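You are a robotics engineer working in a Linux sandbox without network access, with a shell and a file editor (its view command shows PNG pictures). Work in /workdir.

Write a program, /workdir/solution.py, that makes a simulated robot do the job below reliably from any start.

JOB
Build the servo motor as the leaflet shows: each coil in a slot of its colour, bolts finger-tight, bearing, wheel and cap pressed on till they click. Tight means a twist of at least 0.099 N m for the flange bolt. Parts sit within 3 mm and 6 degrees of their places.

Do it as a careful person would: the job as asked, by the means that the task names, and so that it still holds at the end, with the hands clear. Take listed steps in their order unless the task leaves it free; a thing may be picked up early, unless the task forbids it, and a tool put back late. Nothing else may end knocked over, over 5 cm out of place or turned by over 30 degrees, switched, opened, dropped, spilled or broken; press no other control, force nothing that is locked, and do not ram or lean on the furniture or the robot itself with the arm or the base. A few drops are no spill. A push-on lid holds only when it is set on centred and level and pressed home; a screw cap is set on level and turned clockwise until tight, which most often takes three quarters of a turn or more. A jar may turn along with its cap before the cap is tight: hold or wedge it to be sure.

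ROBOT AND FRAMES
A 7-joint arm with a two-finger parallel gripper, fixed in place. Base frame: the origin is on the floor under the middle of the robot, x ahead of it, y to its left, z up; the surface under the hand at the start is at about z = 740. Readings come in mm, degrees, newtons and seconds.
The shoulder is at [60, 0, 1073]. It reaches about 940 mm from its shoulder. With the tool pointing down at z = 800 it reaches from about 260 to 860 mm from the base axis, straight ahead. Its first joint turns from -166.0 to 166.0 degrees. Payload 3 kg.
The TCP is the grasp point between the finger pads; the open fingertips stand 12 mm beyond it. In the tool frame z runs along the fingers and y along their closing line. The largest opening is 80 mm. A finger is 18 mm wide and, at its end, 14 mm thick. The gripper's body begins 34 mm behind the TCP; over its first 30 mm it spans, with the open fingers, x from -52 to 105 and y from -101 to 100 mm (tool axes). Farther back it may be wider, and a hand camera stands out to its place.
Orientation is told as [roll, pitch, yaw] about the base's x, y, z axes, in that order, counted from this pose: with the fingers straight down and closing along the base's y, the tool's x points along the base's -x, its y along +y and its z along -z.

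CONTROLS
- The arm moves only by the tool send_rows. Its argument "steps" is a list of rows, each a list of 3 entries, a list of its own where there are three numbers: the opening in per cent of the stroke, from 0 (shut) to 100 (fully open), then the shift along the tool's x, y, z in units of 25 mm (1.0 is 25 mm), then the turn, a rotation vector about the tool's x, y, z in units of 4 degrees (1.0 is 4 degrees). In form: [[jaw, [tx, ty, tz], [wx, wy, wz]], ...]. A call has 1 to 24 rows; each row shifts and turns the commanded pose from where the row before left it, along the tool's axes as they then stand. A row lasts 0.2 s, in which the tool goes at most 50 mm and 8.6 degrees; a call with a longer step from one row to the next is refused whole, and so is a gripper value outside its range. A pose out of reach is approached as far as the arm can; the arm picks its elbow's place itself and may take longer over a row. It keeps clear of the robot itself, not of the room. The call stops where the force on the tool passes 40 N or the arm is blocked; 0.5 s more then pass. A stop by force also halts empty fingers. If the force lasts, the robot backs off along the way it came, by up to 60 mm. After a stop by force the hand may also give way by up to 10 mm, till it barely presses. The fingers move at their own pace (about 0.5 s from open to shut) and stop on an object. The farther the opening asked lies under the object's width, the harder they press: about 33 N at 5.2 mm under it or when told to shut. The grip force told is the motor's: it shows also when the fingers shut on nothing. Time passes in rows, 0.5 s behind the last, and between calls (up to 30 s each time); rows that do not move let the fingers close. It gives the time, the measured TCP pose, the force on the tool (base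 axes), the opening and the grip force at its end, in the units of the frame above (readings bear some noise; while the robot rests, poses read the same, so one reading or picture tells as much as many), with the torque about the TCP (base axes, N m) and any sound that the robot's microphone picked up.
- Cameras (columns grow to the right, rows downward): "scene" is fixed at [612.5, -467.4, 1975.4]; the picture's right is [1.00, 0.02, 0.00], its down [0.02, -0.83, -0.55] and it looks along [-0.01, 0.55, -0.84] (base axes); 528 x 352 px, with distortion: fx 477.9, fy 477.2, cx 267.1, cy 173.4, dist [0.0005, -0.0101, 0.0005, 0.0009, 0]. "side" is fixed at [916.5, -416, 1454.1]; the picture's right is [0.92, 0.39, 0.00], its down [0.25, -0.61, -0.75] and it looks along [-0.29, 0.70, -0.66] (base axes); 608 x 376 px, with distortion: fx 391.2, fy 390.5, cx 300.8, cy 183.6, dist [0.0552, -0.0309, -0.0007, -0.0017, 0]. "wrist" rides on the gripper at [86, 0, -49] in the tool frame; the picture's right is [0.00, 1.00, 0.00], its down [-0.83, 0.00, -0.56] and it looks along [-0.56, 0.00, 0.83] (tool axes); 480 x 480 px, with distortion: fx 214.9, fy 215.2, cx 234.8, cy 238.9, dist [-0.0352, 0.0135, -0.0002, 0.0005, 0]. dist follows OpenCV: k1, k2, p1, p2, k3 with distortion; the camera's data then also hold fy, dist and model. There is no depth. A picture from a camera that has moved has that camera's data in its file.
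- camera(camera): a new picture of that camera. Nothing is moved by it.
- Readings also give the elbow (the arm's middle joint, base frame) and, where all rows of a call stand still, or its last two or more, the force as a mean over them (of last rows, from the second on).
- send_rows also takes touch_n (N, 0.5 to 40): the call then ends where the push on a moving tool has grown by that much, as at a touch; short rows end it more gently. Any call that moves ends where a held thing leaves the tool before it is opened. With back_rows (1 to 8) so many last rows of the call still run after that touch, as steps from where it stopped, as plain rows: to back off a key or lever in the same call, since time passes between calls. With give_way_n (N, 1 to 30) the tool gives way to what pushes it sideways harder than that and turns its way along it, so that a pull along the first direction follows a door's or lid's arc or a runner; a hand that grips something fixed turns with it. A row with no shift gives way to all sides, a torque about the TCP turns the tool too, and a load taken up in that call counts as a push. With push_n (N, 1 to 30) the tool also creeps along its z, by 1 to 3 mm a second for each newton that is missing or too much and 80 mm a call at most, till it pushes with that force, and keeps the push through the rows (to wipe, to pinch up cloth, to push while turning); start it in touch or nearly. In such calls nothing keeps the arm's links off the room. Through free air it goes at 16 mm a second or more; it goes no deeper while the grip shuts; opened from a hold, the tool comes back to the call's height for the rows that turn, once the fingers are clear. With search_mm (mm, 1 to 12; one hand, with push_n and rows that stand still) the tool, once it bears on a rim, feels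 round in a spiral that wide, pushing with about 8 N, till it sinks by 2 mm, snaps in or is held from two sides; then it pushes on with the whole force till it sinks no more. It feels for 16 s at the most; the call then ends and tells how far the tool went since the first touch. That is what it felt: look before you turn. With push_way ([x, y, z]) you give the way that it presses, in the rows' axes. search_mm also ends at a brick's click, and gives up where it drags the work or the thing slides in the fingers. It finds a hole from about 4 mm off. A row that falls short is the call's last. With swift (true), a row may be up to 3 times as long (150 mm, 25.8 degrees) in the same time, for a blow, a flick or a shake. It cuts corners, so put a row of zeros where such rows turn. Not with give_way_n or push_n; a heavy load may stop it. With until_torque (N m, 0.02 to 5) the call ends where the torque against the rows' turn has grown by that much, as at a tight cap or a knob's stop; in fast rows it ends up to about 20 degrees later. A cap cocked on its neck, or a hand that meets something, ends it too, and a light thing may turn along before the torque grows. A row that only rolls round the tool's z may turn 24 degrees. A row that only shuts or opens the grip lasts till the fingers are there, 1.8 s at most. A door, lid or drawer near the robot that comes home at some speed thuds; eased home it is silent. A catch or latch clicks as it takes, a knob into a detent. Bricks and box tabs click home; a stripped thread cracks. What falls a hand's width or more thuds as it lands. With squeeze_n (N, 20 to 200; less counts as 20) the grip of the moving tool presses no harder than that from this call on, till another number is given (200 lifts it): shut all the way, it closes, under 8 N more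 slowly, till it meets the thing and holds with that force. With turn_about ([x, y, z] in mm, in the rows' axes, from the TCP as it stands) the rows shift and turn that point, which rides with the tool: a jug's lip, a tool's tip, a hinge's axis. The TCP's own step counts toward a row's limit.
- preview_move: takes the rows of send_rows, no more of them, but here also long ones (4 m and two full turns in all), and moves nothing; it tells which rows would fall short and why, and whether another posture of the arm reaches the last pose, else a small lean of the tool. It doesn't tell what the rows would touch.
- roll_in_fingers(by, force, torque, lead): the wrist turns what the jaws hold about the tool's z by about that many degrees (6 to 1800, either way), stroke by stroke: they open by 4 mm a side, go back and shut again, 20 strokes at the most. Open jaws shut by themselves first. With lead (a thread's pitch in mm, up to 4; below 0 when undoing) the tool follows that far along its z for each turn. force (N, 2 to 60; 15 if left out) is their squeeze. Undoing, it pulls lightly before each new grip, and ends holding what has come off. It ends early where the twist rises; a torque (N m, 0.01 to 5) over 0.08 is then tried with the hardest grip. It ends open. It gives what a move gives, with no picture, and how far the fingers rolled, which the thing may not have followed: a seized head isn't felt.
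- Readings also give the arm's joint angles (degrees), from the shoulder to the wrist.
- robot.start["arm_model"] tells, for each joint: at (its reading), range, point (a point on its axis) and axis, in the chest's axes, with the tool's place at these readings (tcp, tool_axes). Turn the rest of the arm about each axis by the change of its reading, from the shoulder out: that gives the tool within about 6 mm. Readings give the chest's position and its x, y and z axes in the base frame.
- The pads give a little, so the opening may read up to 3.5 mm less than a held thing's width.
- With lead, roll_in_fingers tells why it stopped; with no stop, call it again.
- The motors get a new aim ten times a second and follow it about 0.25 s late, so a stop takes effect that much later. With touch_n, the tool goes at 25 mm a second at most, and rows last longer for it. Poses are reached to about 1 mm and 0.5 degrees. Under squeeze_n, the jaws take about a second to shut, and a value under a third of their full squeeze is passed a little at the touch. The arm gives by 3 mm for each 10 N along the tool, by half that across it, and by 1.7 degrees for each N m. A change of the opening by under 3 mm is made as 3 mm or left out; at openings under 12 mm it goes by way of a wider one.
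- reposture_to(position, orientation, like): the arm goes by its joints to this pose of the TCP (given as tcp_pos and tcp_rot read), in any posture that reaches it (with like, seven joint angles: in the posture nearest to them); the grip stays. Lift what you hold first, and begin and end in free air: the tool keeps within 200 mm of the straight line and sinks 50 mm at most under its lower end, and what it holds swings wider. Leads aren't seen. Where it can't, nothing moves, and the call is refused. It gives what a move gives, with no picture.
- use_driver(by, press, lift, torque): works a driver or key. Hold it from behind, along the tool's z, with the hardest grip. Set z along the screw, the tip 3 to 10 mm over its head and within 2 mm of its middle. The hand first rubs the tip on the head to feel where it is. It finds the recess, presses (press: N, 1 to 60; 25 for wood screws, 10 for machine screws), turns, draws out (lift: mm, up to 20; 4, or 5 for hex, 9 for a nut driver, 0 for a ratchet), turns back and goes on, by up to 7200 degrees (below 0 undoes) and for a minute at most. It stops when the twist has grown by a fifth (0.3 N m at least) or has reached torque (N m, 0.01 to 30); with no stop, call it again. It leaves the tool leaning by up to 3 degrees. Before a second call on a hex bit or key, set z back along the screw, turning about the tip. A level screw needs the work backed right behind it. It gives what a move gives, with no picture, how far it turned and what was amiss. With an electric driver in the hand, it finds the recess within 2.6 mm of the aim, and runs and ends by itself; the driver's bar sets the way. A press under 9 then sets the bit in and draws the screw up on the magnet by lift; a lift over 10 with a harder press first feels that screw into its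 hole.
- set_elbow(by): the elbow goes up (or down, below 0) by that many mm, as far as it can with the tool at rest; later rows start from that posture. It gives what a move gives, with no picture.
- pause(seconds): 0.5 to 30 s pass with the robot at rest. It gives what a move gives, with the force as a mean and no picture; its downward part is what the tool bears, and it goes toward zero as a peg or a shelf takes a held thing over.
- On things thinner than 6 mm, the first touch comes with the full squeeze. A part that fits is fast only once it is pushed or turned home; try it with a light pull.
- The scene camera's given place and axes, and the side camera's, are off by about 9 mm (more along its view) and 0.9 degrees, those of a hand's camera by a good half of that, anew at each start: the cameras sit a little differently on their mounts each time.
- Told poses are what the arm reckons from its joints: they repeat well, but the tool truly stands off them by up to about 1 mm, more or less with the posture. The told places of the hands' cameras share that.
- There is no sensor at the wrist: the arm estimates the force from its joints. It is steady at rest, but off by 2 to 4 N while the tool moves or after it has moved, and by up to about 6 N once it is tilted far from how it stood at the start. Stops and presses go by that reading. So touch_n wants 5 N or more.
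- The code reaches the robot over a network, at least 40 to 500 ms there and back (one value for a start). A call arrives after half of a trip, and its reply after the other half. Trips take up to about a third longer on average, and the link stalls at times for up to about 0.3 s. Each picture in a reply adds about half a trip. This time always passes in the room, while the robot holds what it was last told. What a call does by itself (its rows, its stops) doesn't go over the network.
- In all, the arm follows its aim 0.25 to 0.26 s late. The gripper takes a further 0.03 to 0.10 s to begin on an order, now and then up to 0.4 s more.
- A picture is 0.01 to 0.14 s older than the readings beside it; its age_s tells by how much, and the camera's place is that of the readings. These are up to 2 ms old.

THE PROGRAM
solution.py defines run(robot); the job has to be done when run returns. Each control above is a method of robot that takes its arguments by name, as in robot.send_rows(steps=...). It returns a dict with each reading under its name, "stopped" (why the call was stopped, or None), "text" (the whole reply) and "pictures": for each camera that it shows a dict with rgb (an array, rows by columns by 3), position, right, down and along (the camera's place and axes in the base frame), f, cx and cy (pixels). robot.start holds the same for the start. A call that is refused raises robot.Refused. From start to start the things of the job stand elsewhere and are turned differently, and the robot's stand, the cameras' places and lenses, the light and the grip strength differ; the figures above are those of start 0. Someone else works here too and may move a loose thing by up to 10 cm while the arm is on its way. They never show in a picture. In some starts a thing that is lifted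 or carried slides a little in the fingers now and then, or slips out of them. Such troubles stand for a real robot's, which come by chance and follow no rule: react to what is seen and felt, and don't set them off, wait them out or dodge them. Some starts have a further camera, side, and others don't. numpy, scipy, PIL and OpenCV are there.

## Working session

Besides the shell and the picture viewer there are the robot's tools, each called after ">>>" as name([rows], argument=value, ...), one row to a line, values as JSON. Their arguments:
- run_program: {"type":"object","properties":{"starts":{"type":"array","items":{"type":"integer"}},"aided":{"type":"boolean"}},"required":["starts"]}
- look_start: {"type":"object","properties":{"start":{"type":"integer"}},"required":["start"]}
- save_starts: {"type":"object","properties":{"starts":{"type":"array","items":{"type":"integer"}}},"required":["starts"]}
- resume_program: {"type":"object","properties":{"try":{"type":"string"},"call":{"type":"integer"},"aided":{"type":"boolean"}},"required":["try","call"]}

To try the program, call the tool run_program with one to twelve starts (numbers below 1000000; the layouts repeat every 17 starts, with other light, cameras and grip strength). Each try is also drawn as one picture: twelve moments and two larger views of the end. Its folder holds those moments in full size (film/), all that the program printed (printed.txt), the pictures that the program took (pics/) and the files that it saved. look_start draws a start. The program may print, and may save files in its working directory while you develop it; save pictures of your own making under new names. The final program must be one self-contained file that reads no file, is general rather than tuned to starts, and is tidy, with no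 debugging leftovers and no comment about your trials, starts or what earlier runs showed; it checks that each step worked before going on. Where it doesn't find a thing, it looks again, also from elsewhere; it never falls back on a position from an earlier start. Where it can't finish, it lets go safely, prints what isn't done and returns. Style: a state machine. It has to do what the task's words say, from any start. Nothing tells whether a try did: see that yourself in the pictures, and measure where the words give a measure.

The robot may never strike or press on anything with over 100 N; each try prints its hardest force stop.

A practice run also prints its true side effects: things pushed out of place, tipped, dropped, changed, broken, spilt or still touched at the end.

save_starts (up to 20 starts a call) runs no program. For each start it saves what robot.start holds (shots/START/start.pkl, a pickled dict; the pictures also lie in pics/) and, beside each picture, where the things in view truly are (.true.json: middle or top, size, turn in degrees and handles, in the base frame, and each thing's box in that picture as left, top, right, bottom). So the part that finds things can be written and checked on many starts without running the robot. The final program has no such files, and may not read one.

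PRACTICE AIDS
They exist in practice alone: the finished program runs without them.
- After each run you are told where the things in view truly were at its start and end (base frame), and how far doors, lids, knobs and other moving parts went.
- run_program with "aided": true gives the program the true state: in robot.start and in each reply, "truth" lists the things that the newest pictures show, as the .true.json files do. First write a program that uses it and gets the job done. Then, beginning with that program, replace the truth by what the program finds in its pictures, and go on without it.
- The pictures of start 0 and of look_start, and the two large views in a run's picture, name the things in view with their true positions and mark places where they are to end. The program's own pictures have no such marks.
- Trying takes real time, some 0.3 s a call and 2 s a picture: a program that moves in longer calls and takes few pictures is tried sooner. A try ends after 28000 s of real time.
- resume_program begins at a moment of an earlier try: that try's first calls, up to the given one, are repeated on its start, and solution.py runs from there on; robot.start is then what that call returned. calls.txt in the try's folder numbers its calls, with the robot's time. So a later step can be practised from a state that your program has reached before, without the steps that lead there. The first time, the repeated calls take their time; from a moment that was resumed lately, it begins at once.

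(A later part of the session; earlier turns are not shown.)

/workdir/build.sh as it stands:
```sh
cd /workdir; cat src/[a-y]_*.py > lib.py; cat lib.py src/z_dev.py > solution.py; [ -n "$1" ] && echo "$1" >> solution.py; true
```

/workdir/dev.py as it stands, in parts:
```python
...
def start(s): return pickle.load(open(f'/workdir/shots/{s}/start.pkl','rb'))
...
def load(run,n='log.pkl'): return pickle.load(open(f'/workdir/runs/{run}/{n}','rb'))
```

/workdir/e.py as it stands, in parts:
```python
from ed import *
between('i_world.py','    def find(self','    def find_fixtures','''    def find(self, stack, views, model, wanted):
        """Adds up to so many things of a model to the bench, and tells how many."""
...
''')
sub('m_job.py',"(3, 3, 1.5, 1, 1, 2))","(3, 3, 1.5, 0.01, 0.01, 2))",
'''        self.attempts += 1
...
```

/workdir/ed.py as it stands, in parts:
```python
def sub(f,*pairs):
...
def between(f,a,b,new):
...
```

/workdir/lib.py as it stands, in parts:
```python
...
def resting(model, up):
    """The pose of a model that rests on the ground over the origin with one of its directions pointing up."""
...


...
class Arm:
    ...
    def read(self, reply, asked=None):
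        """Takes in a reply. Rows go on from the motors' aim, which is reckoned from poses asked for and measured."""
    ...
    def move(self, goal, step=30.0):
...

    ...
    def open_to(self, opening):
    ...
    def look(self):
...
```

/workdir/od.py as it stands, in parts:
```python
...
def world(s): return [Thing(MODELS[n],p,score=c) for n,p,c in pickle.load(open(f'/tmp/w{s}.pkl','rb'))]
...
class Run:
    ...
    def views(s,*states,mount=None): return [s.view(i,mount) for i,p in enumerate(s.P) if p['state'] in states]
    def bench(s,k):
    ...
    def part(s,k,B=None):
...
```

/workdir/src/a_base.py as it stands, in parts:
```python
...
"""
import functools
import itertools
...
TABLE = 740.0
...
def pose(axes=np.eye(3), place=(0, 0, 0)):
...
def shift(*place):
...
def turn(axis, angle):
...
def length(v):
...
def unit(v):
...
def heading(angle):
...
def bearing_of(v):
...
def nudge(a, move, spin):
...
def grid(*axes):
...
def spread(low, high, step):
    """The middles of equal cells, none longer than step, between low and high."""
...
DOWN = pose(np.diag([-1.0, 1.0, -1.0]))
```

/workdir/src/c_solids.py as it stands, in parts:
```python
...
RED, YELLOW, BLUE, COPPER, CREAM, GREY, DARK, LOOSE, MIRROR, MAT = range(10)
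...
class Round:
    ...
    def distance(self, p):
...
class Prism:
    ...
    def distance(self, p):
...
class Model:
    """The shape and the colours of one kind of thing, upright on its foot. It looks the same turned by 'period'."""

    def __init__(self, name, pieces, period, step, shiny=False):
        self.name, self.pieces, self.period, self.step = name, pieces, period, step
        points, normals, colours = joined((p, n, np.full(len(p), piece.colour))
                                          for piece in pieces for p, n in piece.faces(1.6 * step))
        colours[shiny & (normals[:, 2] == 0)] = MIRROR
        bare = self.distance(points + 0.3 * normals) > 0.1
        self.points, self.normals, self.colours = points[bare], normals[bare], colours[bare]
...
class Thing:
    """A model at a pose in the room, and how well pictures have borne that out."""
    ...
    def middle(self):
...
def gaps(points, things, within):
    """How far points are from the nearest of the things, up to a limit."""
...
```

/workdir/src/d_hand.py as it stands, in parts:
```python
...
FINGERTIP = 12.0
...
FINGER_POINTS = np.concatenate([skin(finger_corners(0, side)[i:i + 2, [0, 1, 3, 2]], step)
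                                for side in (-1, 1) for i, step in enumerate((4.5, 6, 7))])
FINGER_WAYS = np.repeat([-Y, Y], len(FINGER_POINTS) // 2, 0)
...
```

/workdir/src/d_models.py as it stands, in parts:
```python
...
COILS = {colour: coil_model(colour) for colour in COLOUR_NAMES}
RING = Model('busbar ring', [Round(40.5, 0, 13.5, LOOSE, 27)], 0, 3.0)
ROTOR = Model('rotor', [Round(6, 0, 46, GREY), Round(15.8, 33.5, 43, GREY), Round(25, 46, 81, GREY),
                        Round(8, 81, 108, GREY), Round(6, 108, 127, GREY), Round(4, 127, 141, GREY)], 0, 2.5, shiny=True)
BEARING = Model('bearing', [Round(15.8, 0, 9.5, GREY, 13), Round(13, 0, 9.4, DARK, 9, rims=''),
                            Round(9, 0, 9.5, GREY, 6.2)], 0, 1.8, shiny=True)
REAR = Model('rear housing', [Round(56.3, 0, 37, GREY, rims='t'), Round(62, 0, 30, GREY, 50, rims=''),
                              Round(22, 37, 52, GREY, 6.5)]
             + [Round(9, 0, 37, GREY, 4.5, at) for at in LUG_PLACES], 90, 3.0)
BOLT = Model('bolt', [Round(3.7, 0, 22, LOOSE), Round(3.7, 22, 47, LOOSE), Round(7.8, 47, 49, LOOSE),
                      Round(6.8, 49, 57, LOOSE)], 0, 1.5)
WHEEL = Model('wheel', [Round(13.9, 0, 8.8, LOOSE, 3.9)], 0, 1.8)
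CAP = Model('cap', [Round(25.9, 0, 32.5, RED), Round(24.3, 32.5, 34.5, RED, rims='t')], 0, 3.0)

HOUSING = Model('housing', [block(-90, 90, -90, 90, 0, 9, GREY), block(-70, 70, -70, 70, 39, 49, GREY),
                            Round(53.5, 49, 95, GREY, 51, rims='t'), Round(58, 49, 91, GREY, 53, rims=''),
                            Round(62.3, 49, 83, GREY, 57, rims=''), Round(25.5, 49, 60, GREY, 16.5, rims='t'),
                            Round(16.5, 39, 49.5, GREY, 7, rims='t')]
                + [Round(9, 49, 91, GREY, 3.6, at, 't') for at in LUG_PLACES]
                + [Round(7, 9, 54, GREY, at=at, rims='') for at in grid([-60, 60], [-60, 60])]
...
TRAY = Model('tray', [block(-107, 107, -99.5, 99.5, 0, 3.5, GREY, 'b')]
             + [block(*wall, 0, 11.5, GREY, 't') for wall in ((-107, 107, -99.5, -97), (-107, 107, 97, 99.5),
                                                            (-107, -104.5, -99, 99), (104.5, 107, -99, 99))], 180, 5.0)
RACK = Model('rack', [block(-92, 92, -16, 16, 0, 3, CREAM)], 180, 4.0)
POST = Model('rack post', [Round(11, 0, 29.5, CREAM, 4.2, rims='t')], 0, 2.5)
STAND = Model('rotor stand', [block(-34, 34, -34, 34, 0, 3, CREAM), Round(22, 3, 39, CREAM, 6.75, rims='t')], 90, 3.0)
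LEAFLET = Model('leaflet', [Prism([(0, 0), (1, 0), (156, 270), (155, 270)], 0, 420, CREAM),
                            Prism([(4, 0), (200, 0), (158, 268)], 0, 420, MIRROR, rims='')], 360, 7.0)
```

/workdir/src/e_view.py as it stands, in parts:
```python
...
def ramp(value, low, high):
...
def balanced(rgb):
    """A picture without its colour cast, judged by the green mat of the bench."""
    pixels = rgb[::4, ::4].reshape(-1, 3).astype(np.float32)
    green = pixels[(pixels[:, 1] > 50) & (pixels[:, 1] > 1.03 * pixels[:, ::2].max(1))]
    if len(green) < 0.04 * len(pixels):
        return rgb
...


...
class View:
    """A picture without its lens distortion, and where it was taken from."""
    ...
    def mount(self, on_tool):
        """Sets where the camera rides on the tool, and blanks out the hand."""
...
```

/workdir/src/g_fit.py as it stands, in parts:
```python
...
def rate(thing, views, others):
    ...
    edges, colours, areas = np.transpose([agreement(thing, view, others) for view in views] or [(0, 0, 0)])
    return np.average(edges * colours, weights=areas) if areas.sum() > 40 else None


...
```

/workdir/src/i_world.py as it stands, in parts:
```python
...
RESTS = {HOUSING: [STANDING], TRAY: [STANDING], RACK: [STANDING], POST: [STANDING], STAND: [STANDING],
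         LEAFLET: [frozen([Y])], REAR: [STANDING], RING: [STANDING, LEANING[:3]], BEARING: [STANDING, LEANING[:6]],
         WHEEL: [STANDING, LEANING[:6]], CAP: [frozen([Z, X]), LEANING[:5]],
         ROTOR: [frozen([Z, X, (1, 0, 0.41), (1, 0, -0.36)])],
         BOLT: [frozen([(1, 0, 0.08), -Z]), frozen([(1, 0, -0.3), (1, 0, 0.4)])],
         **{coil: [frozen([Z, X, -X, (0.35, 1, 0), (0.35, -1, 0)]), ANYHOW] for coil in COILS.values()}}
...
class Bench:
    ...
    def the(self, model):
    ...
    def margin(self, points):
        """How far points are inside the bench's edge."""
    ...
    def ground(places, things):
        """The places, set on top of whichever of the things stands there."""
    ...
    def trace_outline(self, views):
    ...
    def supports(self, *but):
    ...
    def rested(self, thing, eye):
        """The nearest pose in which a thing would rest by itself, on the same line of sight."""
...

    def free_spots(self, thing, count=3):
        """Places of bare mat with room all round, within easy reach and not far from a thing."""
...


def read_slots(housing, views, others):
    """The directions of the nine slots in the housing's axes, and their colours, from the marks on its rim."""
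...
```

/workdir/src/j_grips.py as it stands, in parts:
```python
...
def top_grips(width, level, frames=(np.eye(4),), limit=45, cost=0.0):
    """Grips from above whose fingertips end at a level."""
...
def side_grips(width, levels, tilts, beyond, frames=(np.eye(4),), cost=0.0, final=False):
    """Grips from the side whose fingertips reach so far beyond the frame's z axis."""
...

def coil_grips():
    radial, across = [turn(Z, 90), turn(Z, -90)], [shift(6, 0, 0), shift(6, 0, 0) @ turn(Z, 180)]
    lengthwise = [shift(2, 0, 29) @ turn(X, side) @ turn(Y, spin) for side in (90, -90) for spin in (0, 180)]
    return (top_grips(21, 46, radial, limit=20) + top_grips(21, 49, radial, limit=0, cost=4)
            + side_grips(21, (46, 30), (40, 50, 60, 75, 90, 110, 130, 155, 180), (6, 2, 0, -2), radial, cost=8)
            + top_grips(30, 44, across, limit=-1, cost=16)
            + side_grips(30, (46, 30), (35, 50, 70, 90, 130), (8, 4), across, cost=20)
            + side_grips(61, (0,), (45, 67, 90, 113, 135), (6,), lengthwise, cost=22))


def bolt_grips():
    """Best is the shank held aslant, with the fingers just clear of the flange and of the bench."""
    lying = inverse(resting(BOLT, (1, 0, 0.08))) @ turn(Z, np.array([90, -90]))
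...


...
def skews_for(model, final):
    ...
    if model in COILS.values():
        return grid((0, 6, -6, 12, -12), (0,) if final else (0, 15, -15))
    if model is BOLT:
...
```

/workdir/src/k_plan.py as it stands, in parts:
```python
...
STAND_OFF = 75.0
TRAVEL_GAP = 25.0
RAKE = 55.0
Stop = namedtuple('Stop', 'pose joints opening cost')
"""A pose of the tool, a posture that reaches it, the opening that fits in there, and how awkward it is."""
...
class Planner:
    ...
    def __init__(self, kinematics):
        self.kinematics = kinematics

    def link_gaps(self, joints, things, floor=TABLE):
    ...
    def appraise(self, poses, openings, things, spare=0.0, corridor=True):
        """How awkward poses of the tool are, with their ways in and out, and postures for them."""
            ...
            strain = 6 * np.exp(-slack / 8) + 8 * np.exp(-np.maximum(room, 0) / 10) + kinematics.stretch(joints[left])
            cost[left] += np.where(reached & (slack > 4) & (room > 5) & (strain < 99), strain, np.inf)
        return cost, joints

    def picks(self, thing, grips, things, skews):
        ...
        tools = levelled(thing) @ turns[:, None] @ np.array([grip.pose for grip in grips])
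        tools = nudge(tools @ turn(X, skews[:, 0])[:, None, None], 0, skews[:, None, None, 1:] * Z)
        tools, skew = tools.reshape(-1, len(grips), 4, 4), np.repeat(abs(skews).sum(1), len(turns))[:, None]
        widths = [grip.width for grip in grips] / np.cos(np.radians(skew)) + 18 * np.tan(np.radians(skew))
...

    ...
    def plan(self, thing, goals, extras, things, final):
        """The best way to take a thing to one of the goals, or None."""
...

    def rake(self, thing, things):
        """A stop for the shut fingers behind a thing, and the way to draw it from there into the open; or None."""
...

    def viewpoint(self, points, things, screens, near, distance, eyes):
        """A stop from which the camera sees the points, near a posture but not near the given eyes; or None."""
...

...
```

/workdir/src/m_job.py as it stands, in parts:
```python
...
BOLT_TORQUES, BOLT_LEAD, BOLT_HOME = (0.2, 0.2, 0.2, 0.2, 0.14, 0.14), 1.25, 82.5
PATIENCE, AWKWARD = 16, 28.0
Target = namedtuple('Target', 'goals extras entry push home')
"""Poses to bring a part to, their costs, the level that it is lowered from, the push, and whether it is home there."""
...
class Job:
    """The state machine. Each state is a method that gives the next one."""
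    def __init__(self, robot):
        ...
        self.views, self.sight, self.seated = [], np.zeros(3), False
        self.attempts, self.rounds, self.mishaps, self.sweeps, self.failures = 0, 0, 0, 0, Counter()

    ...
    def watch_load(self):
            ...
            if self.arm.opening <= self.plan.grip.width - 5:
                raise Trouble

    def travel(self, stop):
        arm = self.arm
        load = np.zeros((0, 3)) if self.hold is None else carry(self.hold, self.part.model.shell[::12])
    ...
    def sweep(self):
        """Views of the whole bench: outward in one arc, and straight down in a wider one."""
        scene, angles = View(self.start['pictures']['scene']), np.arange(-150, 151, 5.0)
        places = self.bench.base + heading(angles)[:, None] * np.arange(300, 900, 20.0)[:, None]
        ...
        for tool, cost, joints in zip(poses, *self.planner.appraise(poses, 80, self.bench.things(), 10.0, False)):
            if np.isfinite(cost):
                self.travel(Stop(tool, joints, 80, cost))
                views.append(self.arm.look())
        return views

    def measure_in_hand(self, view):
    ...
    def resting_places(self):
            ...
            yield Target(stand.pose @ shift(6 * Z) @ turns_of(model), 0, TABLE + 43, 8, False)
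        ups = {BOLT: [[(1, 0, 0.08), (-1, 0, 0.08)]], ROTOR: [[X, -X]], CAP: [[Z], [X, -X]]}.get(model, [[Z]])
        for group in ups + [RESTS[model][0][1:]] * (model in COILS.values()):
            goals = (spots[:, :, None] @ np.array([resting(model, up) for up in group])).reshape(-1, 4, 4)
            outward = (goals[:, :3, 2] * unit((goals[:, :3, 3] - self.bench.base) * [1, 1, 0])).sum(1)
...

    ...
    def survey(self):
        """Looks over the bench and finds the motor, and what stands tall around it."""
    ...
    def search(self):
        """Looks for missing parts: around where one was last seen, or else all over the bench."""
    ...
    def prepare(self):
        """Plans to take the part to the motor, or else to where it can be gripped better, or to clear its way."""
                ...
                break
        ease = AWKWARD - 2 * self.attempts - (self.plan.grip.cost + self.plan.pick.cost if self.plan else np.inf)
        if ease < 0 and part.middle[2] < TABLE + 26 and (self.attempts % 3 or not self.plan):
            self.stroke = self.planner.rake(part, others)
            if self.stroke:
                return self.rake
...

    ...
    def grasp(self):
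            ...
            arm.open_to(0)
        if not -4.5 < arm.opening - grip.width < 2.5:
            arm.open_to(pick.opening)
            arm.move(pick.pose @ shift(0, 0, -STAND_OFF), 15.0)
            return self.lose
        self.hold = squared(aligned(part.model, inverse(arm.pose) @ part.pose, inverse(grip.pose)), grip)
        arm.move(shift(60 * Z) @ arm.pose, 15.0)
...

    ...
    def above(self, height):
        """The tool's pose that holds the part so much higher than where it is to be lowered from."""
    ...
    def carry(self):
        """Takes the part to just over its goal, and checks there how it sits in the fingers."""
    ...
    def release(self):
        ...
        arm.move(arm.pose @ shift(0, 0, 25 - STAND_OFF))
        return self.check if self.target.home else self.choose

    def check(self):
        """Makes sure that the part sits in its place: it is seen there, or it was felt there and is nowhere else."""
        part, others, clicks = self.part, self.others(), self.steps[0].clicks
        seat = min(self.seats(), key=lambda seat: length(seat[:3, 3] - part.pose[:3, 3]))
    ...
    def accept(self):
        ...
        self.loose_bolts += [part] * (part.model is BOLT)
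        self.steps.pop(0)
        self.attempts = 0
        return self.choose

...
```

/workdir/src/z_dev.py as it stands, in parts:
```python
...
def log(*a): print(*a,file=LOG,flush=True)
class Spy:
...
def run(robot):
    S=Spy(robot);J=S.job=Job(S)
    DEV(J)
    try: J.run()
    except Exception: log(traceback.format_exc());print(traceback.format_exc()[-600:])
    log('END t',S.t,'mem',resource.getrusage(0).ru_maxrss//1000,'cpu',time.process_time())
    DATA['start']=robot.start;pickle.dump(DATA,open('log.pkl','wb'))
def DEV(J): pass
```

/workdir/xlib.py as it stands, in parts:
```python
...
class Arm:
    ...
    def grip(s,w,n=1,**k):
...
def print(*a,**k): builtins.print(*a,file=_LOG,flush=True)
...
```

```bash
cd /workdir && python3 - <<'E'
from ed import *
sub('c_solids.py','''    """The shape and the colours of one kind of thing, upright on its foot. It looks the same turned by 'period'."""

    def __init__(self, name, pieces, period, step, shiny=False):
        self.name, self.pieces, self.period, self.step = name, pieces, period, step
''','''    """The shape and the colours of one kind of thing, upright on its foot. It looks the same turned by 'period'.

    A plain shape matches pictures more easily than others, so its matches have less weight.
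    """

    def __init__(self, name, pieces, period, step, shiny=False, weight=1.0):
        self.name, self.pieces, self.period, self.step, self.weight = name, pieces, period, step, weight
''')
sub('d_models.py',"LOOSE, 27)], 0, 3.0)","LOOSE, 27)], 0, 3.0, weight=0.68)","LOOSE, 3.9)], 0, 1.8)","LOOSE, 3.9)], 0, 1.8, weight=0.68)","rims='t')], 0, 3.0)\n\nHOUSING","rims='t')], 0, 3.0, weight=0.75)\n\nHOUSING")
sub('g_fit.py',"return np.average(edges * colours, weights=areas) if","return thing.model.weight * np.average(edges * colours, weights=areas) if")
sub('d_hand.py',"enumerate((4.5, 6, 7))","enumerate((3.4, 6, 7))")
sub('e_view.py','''    pixels = rgb[::4, ::4].reshape(-1, 3).astype(np.float32)
    green = pixels[(pixels[:, 1] > 50) & (pixels[:, 1] > 1.03 * pixels[:, ::2].max(1))]
''','''    pixels = cv2.blur(rgb, (5, 5))[::4, ::4].reshape(-1, 3).astype(np.float32)
    greenness = (pixels[:, 1] > 50) * (pixels[:, 1] / (pixels[:, ::2].max(1) + 0.01) - 1)
    green = pixels[greenness > max(0.03, 0.55 * np.percentile(greenness, 96))]
''')
between('i_world.py','    def free_spots','def read_slots','''    def openness(self, places, thing):
        """How good places on the bench are for a thing: with room all round, and within easy reach."""
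        room = np.min([gaps(places + level * Z, self.things(thing), 110.0) for level in (2, 40)], 0)
        off = abs(length(places - self.base) - 530)
        return np.minimum(room, self.margin(places)) - 0.15 * off - np.maximum(off - 110, 0)

    def free_spots(self, thing, count=3):
        """Open places of bare mat, not far from a thing."""
        worth, spots = self.openness(self.bare, thing) - 0.04 * length(self.bare - thing.middle), []
        for _ in range(count):
            spots.append(self.bare[worth.argmax()])
            worth[length(self.bare - spots[-1]) < 70] = -np.inf
        return np.array(spots)


''')
between('j_grips.py','def coil_grips','def bolt_grips','''def coil_grips():
    """A coil is fitted by its flanges from above. One that lies is taken aslant, so that it can be stood up."""
    radial, across = [turn(Z, 90), turn(Z, -90)], [shift(6, 0, 0), shift(6, 0, 0) @ turn(Z, 180)]
    lengthwise = [shift(2, 0, 29) @ turn(X, side) @ turn(Y, spin) for side in (90, -90) for spin in (0, 180)]
    return (top_grips(21, 46, radial, limit=20) + top_grips(21, 49, radial, limit=0, cost=4)
            + side_grips(21, (48, 32), (44, 48, 61, 75, 90, 115, 145, 180), (6, 2, -1), radial, cost=8)
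            + top_grips(30, 44, across, limit=-1, cost=16)
            + side_grips(30, (48, 36), (35, 46, 62, 90, 130), (8, 3.1), across, cost=18)
            + side_grips(61, (0,), (45, 60, 90, 120, 135), (6,), lengthwise, cost=22))


''')
sub('j_grips.py',"return grid((0, 6, -6, 12, -12), (0,) if final else (0, 15, -15))","return grid((0, 6, -6, 12, -12), (0,)) if final else grid((0, 9, -9, 17, -17), (0, 15, -15))")
sub('k_plan.py',"""        tools = nudge(tools @ turn(X, skews[:, 0])[:, None, None], 0, skews[:, None, None, 1:] * Z)
""","""        lean, twist = skews.T.reshape(2, -1, 1, 1, 1)
        tools = nudge(tools, 0, lean * unit(np.cross(tools[..., :3, 1], Z)) + twist * Z)
""","RAKE = 55.0\n","STROKES, BRINK = (45.0, 80.0), 90.0\n",
"        self.kinematics = kinematics\n","        self.kinematics, self.dead_ends = kinematics, []\n",
"""            cost[left] += np.where(reached""","""            strain += sum(40 * ramp(abs(joints[left] - end).max(1), 35, 10) for end in self.dead_ends)
            cost[left] += np.where(reached""","(strain < 99)","np.isfinite(strain)")
between('k_plan.py','    def rake','    def viewpoint','''    def rake(self, thing, bench):
        """A stop for the shut fingers behind a thing, and the way to draw it from there into the open; or None."""
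        things, shell = bench.things(thing), carry(thing.pose, thing.model.shell[::5])
        ways = np.concatenate([stroke * heading(np.arange(0, 360, 20)) for stroke in STROKES])
        place = thing.middle * [1, 1, 0] + TABLE * Z
        snags = gaps(shell + (ways[:, None] * spread(0, 1, 0.1)[:, None])[:, :, None], things, 5.0).min((1, 2))
        gain = bench.openness(place + ways, thing) - bench.openness(place[None], thing)
        gain[(snags < min(gaps(shell, things, 5.0).min(), 0) - 1) | (bench.margin(place + ways) < BRINK)] = 0
        ends = carry(thing.pose, np.outer((0.5, 0.15, 0.9), thing.model.height * Z)) * [1, 1, 0] + shell[:, 2].min() * Z
        way, end, back, level, yaw, tilt = grid(np.argsort(-gain)[:8], range(3), (18, 24, 31, 40), (2.5, 11),
                                                range(0, 360, 45), (0, 25, 45)).T
        gain, ways = gain[way.astype(int)], ways[way.astype(int)]
        tips = ends[end.astype(int)] - back[:, None] * unit(ways) + (level + 9 * np.sin(np.radians(tilt)))[:, None] * Z
        tools = shift(tips) @ turn(Z, bearing_of(ways) + yaw) @ turn(Y, tilt) @ shift(FINGERTIP * Z) @ DOWN
        bite = -np.min([thing.distance(carry(shift(along * unit(ways)) @ tools, FINGER_POINTS[::3]), 1.0).min(1)
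                        for along in (5, 9, 13, 17)], 0)
        cost = np.where((bite > 1.5) & (gain > 8), 4 * (end > 0) - 0.25 * gain - 3 * np.minimum(bite, 4), np.inf)
        for share in (1, 0.66, 0.33, 0):
            left = np.flatnonzero(np.isfinite(cost))
            more, joints = self.appraise(shift(share * ways[left]) @ tools[left], 0, things + [thing] * (not share),
                                         corridor=not share)
            cost[left] += more / 3
        if not np.isfinite(cost.min()):
            return None
        i = cost[left].argmin()
        return Stop(tools[left[i]], joints[i], 0, cost.min()), ways[left[i]]

''')
sub('m_job.py',"""                return
        raise Trouble

    def beside""","""                return
        self.planner.dead_ends.append(stop.joints)
        raise Trouble

    def beside""",
"np.arange(-150, 151, 5.0)","np.arange(-70, 111, 5.0)",
"""            if np.isfinite(cost):
                self.travel(Stop(tool, joints, 80, cost))
                views.append(self.arm.look())
""","""            if np.isfinite(cost):
                with contextlib.suppress(Trouble):
                    self.travel(Stop(tool, joints, 80, cost))
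                views.append(self.arm.look())
""",
"""        ease = AWKWARD - 2 * self.attempts - (self.plan.grip.cost + self.plan.pick.cost if self.plan else np.inf)
        if ease < 0 and part.middle[2] < TABLE + 26 and (self.attempts % 3 or not self.plan):
            self.stroke = self.planner.rake(part, others)
""","""        awkward = not self.plan or (self.plan.pick.cost > AWKWARD - 6 * self.misses and self.attempts % 3)
        if awkward and part.middle[2] < TABLE + 24:
            self.stroke = self.planner.rake(part, self.bench)
""","PATIENCE, AWKWARD = 16, 28.0","PATIENCE, AWKWARD = 16, 21.0",
"self.attempts, self.rounds, self.mishaps, self.sweeps, self.failures = 0, 0, 0, 0, Counter()","self.attempts = self.misses = self.rounds = self.mishaps = self.sweeps = 0\n        self.failures = Counter()",
"""        if not -4.5 < arm.opening - grip.width < 2.5:
            arm.open_to(pick.opening)
            arm.move(pick.pose @ shift(0, 0, -STAND_OFF), 15.0)
            return self.lose
""","""        if abs(arm.opening - grip.width) > 4.7:
            self.misses += 1
            arm.open_to(pick.opening)
            arm.move(pick.pose @ shift(0, 0, -STAND_OFF), 15.0)
            return self.lose
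        self.plan = self.plan._replace(grip=grip._replace(width=max(grip.width, arm.opening)))
""","""        self.steps.pop(0)
        self.attempts = 0
""","""        self.steps.pop(0)
        self.attempts = self.misses = 0
""","""            return self.check
        return self.lose if""","""            return self.check
        if carried:
            back = (self.plan.pick.pose - self.part.pose)[:3, 3]
            self.part.pose = shift(min(length(back), 150) * unit(back)) @ self.part.pose
        return self.lose if""",
"""        ups = {BOLT: [[(1, 0, 0.08), (-1, 0, 0.08)]], ROTOR: [[X, -X]], CAP: [[Z], [X, -X]]}.get(model, [[Z]])
        for group in ups + [RESTS[model][0][1:]] * (model in COILS.values()):
""","""        for group in SET_DOWN.get(model, [[Z]]):
""","Target = namedtuple(",'''SET_DOWN = {BOLT: [[(1, 0, 0.08), (-1, 0, 0.08)]], ROTOR: [[X, -X]], CAP: [[Z], [X, -X]],
            **{coil: [[Z], [X, (0.33, 1, 0), (0.33, -1, 0)], [(-0.3, 1, 0), (-0.3, -1, 0)], [-X]]
               for coil in COILS.values()}}
"""Which directions of a part are best brought to point up when it is put down, and which will do after that."""
Target = namedtuple(''')
sub('a_base.py',"import functools","import contextlib\nimport functools")
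sub('z_dev.py',"""    S=Spy(robot);J=S.job=Job(S)
""","""    S=Spy(robot)
    if RESUME: D=pickle.load(open(f'/workdir/runs/{RESUME[0]}/log.pkl','rb'));S.start={**D['start'],**{k:v for k,v in robot.start.items() if k!='pictures'}}
    J=S.job=Job(S)
    if RESUME: restore(J,D,RESUME[1])
""","DATA['start']=robot.start","DATA['start']=S.start","def DEV(J): pass","""def restore(J,D,k):
    M={m.name:m for m in [HOUSING,LEAFLET,TRAY,RACK,POST,STAND,REAR,CAP,RING,ROTOR,BEARING,WHEEL,BOLT,*COILS.values()]};S=D['states'][k];V=[]
    for p in D['pics']:
        if p['state']==0: DATA['pics'].append(p);p=dict(p,rgb=cv2.imdecode(p['rgb'],1));V.append(View(p,p['tool'],p['w']));V[-1].mount(S['mount'])
    J.bench.trace_outline(V);J.arm.mount=S['mount'];J.slots=S['slots'];J.steps=J.steps[-S['steps']:];J.arm.jaw=min(100,J.arm.opening/.8);J.sweeps=1
    for n in('fixed','loose','fitted'): setattr(J.bench,n,[Thing(M[m],p,score=c) for m,p,c in S[n]])
    J.loose_bolts=[t for t in J.bench.fitted if t.model is BOLT and t.pose[2,3]>TABLE+88]
    DATA['states'].append(S);J.survey=J.choose
def only(J,n):
    f=Job.choose;left=len(J.steps)-n
    Job.choose=lambda s: f(s) if len(s.steps)>left else None
RESUME=None
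def DEV(J): pass""")
E
cat > callno.py <<'E'
"callno.py run state -> the call number to resume from"
import sys,re
L=open(f'/workdir/runs/{sys.argv[1]}/log.txt').read();L=L[:re.search(rf'^[A-Z_]+ \[{sys.argv[2]}\]',L,re.M).start()]
print(len(re.findall(r'^   (#|pic)',L,re.M)))
E
sh build.sh; python3 callno.py 014_start74 28
cat > cp.py <<'E'
"planner test: coils dropped at random"
from od import *
class R:
    def __init__(s,st): s.start=st
rng=np.random.default_rng(int(sys.argv[1]))
for s in map(int,sys.argv[1:]):
    V,M,P,T,st=survey(s);J=Job(R(st));B=J.bench;B.trace_outline(V)
    for t in world(s): (B.fixed if t.model in (HOUSING,LEAFLET,TRAY,RACK,POST,STAND) else B.loose).append(t)
    H=B.the(HOUSING);H.pose=shift(*H.pose[:2,3],TABLE)@turn(Z,bearing_of(H.pose[:3,0]))
    J.slots=read_slots(H,[v for v in V if v.tag=='motor'],B.things(H))
    cs=[t for t in B.loose if 'coil' in t.model.name];m=COILS[RED]
    for n in range(8):
        up=[(-1,0,0),(.33,1,0),(-1,0,0),(1,0,0),(-1,0,0),(.33,-1,0)][n%6]
        while True:
            c=cs[rng.integers(9)].middle;c=c+rng.random()*.7*(H.middle-c)+rng.normal(size=3)*40;c[2]=TABLE;c=B.ground(c[None],B.supports(*B.loose))[0]
            pt=Thing(m,shift(c)@turn(Z,rng.random()*360)@resting(m,up),.5)
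            if c[2]<TABLE+5 and gaps(carry(pt.pose,m.shell+0)+Z,B.things(),9.).min()>0.3 and B.margin(c[None])[0]>30: break
        B.loose.append(pt);J.part=pt;o=f'{s} {c[:2].round()} r{length(c-B.base):.0f} room{B.openness(c[None],pt)[0]:.0f} {up}:';t0=time.time()
        for J.attempts in range(1,8):
            J.part=pt;J.plan=None;r=J.prepare();p=J.plan
            if r==J.rake: o+=f' rake{length(J.stroke[1]):.0f}';pt.pose=shift(J.stroke[1]*.8)@pt.pose;continue
            if r!=J.approach: o+=' FAIL '+r.__name__+(' '+J.part.model.name if J.part is not pt else '');
            if r==J.inspect: B.loose.remove(J.part);gone=J.part;J.part=pt;B.loose.append(Thing(gone.model,shift(B.free_spots(gone)[0]*[1,1,0]-gone.middle*[1,1,0])@gone.pose,.5))
            if r!=J.approach: continue
            if J.target.home: o+=' home';break
            o+=f' w{p.grip.width}/{p.pick.cost:.0f}->{p.goal[2,:3].round(1)}'.replace(' 0. ',' 0').replace('  ',' ');pt.pose=p.goal;pt.pose=B.rested(pt,pt.middle+Z)
        print(o,f'{time.time()-t0:.0f}s',flush=True);B.loose.remove(pt)
E
timeout 570 sh par.sh cp.py "0 6" "1 4"
```

```text
94
0 [617. 500.] r749 room-91 (-1, 0, 0): w61/1->[-1. 0 0.] w30/7->[0. 01.] home 5s
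0 [346. 540.] r611 room-10 (0.33, 1, 0): w21/13->[0. 01.] home 4s
0 [584. 465.] r701 room-61 (-1, 0, 0): w61/14->[-1. 0 0.] w30/5->[0. 01.] home 5s
0 [235. 543.] r570 room35 (1, 0, 0): w30/4->[0. 01.] home 2s
0 [518. 538.] r706 room-46 (-1, 0, 0): w61/7->[-1. 0 0.] w30/7->[0. 01.] home 4s
0 [443. 454.] r594 room-8 (0.33, -1, 0): w21/8->[ 0.3 -0.9 0] w21/9->[0. 01.] home 7s
0 [501. 669.] r802 room-144 (-1, 0, 0): w61/10->[-0.3 -1.  0] w21/4->[0. 01.] home 4s
0 [311. 448.] r514 room-0 (0.33, 1, 0): w21/8->[0. 01.] home 3s
6 [372. 619.] r693 room-39 (-1, 0, 0): FAIL choose FAIL inspect bolt rake45 rake45 w30/14->[-1. 0 0.] w30/5->[0. 01.] home 19s
6 [ 73. 792.] r792 room-159 (0.33, 1, 0): w21/6->[0.3 0.9 0] w21/12->[0. 01.] home 3s
6 [  5. 615.] r618 room-11 (-1, 0, 0): w30/12->[0. 01.] home 1s
6 [168. 577.] r587 room-7 (1, 0, 0): FAIL choose FAIL inspect blue coil FAIL inspect blue coil w61/16->[1. 00.] w30/5->[0. 01.] home 15s
6 [ 77. 625.] r625 room-12 (-1, 0, 0): w30/9->[0. 01.] home 2s
6 [305. 606.] r654 room-9 (0.33, -1, 0): w21/11->[ 0.3 -0.9 0] w21/6->[0. 01.] home 6s
6 [138. 872.] r876 room-260 (-1, 0, 0): FAIL choose FAIL choose FAIL choose FAIL choose FAIL choose FAIL choose FAIL choose 29s
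6 [242. 660.] r685 room-30 (0.33, 1, 0): w21/21->[0. 01.] home 2s
1 [285. 504.] r552 room-1 (-1, 0, 0): w30/7->[0. 01.] home 1s
1 [350. 572.] r641 room-16 (0.33, 1, 0): w21/9->[0. 01.] home 2s
1 [411. 336.] r486 room16 (-1, 0, 0): w61/10->[-1. 0 0.] w30/3->[0. 01.] home 4s
1 [386. 536.] r627 room-13 (1, 0, 0): w30/6->[0. 01.] home 2s
1 [355. 485.] r568 room-4 (-1, 0, 0): w61/18->[-0.3 1.  0] w21/6->[0. 01.] home 3s
1 [420. 632.] r727 room-99 (0.33, -1, 0): w21/20->[ 0.3 -0.9 0] w21/4->[0. 01.] home 4s
1 [196. 413.] r435 room26 (-1, 0, 0): w30/16->[0. 01.] home 1s
1 [334. 718.] r768 room-122 (0.33, 1, 0): w21/13->[0.3 0.9 0] w21/4->[0. 01.] home 4s
4 [781.  91.] r727 room-70 (-1, 0, 0): w30/9->[0. 01.] home 1s
4 [546.  85.] r493 room-4 (0.33, 1, 0): FAIL choose FAIL inspect blue coil FAIL inspect yellow coil w21/19->[0. 01.] home 22s
4 [543. 134.] r502 room-2 (-1, 0, 0): w30/5->[-1. 0 0.] w30/13->[0. 01.] home 3s
4 [707. -15.] r647 room4 (1, 0, 0): w30/12->[0. 01.] home 1s
4 [787.  97.] r733 room-81 (-1, 0, 0): w30/5->[-1. 0 0.] w30/13->[0. 01.] home 3s
4 [817. 100.] r764 room-112 (0.33, -1, 0): w21/8->[ 0.3 -0.9 0] w21/6->[0. 01.] home 5s
4 [442. 207.] r434 room16 (-1, 0, 0): w61/5->[-0.3 -1.  0] w21/4->[0. 01.] home 4s
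4 [574. 113.] r526 room1 (0.33, 1, 0): w21/8->[0. 01.] home 3s
```

```bash
cd /workdir; wc -l src/*.py; ls; ls runs 2>/dev/null | tail -20
```

```text
   109 src/a_base.py
    65 src/b_kin.py
   221 src/c_solids.py
    52 src/d_hand.py
    44 src/d_models.py
   101 src/e_view.py
    74 src/f_calib.py
   135 src/g_fit.py
   127 src/h_search.py
   232 src/i_world.py
    80 src/j_grips.py
   190 src/k_plan.py
    84 src/l_arm.py
   556 src/m_job.py
   101 src/z_dev.py
  2171 total
a.py
ba.py
ba2.py
build.sh
callno.py
cp.py
dev.py
e.py
e1.py
e2.py
e3.py
e4.py
e5.py
e6.py
e7.py
e8.py
ed.py
exp.py
fake.py
lg.sh
lib.py
log.txt
lv.sh
meas.py
od.py
par.sh
pics
pl.py
q.py
runs
shots
solution.py
src
st0.py
start0
t.py
t2.py
v
xlib.py
012_start13
012_start14
012_start15
012_start16
012_start51
012_start53
012_start54
012_start57
012_start58
012_start59
012_start60
013_start13
014_start68
014_start69
014_start70
014_start72
014_start73
014_start74
014_start76
014_start84
```

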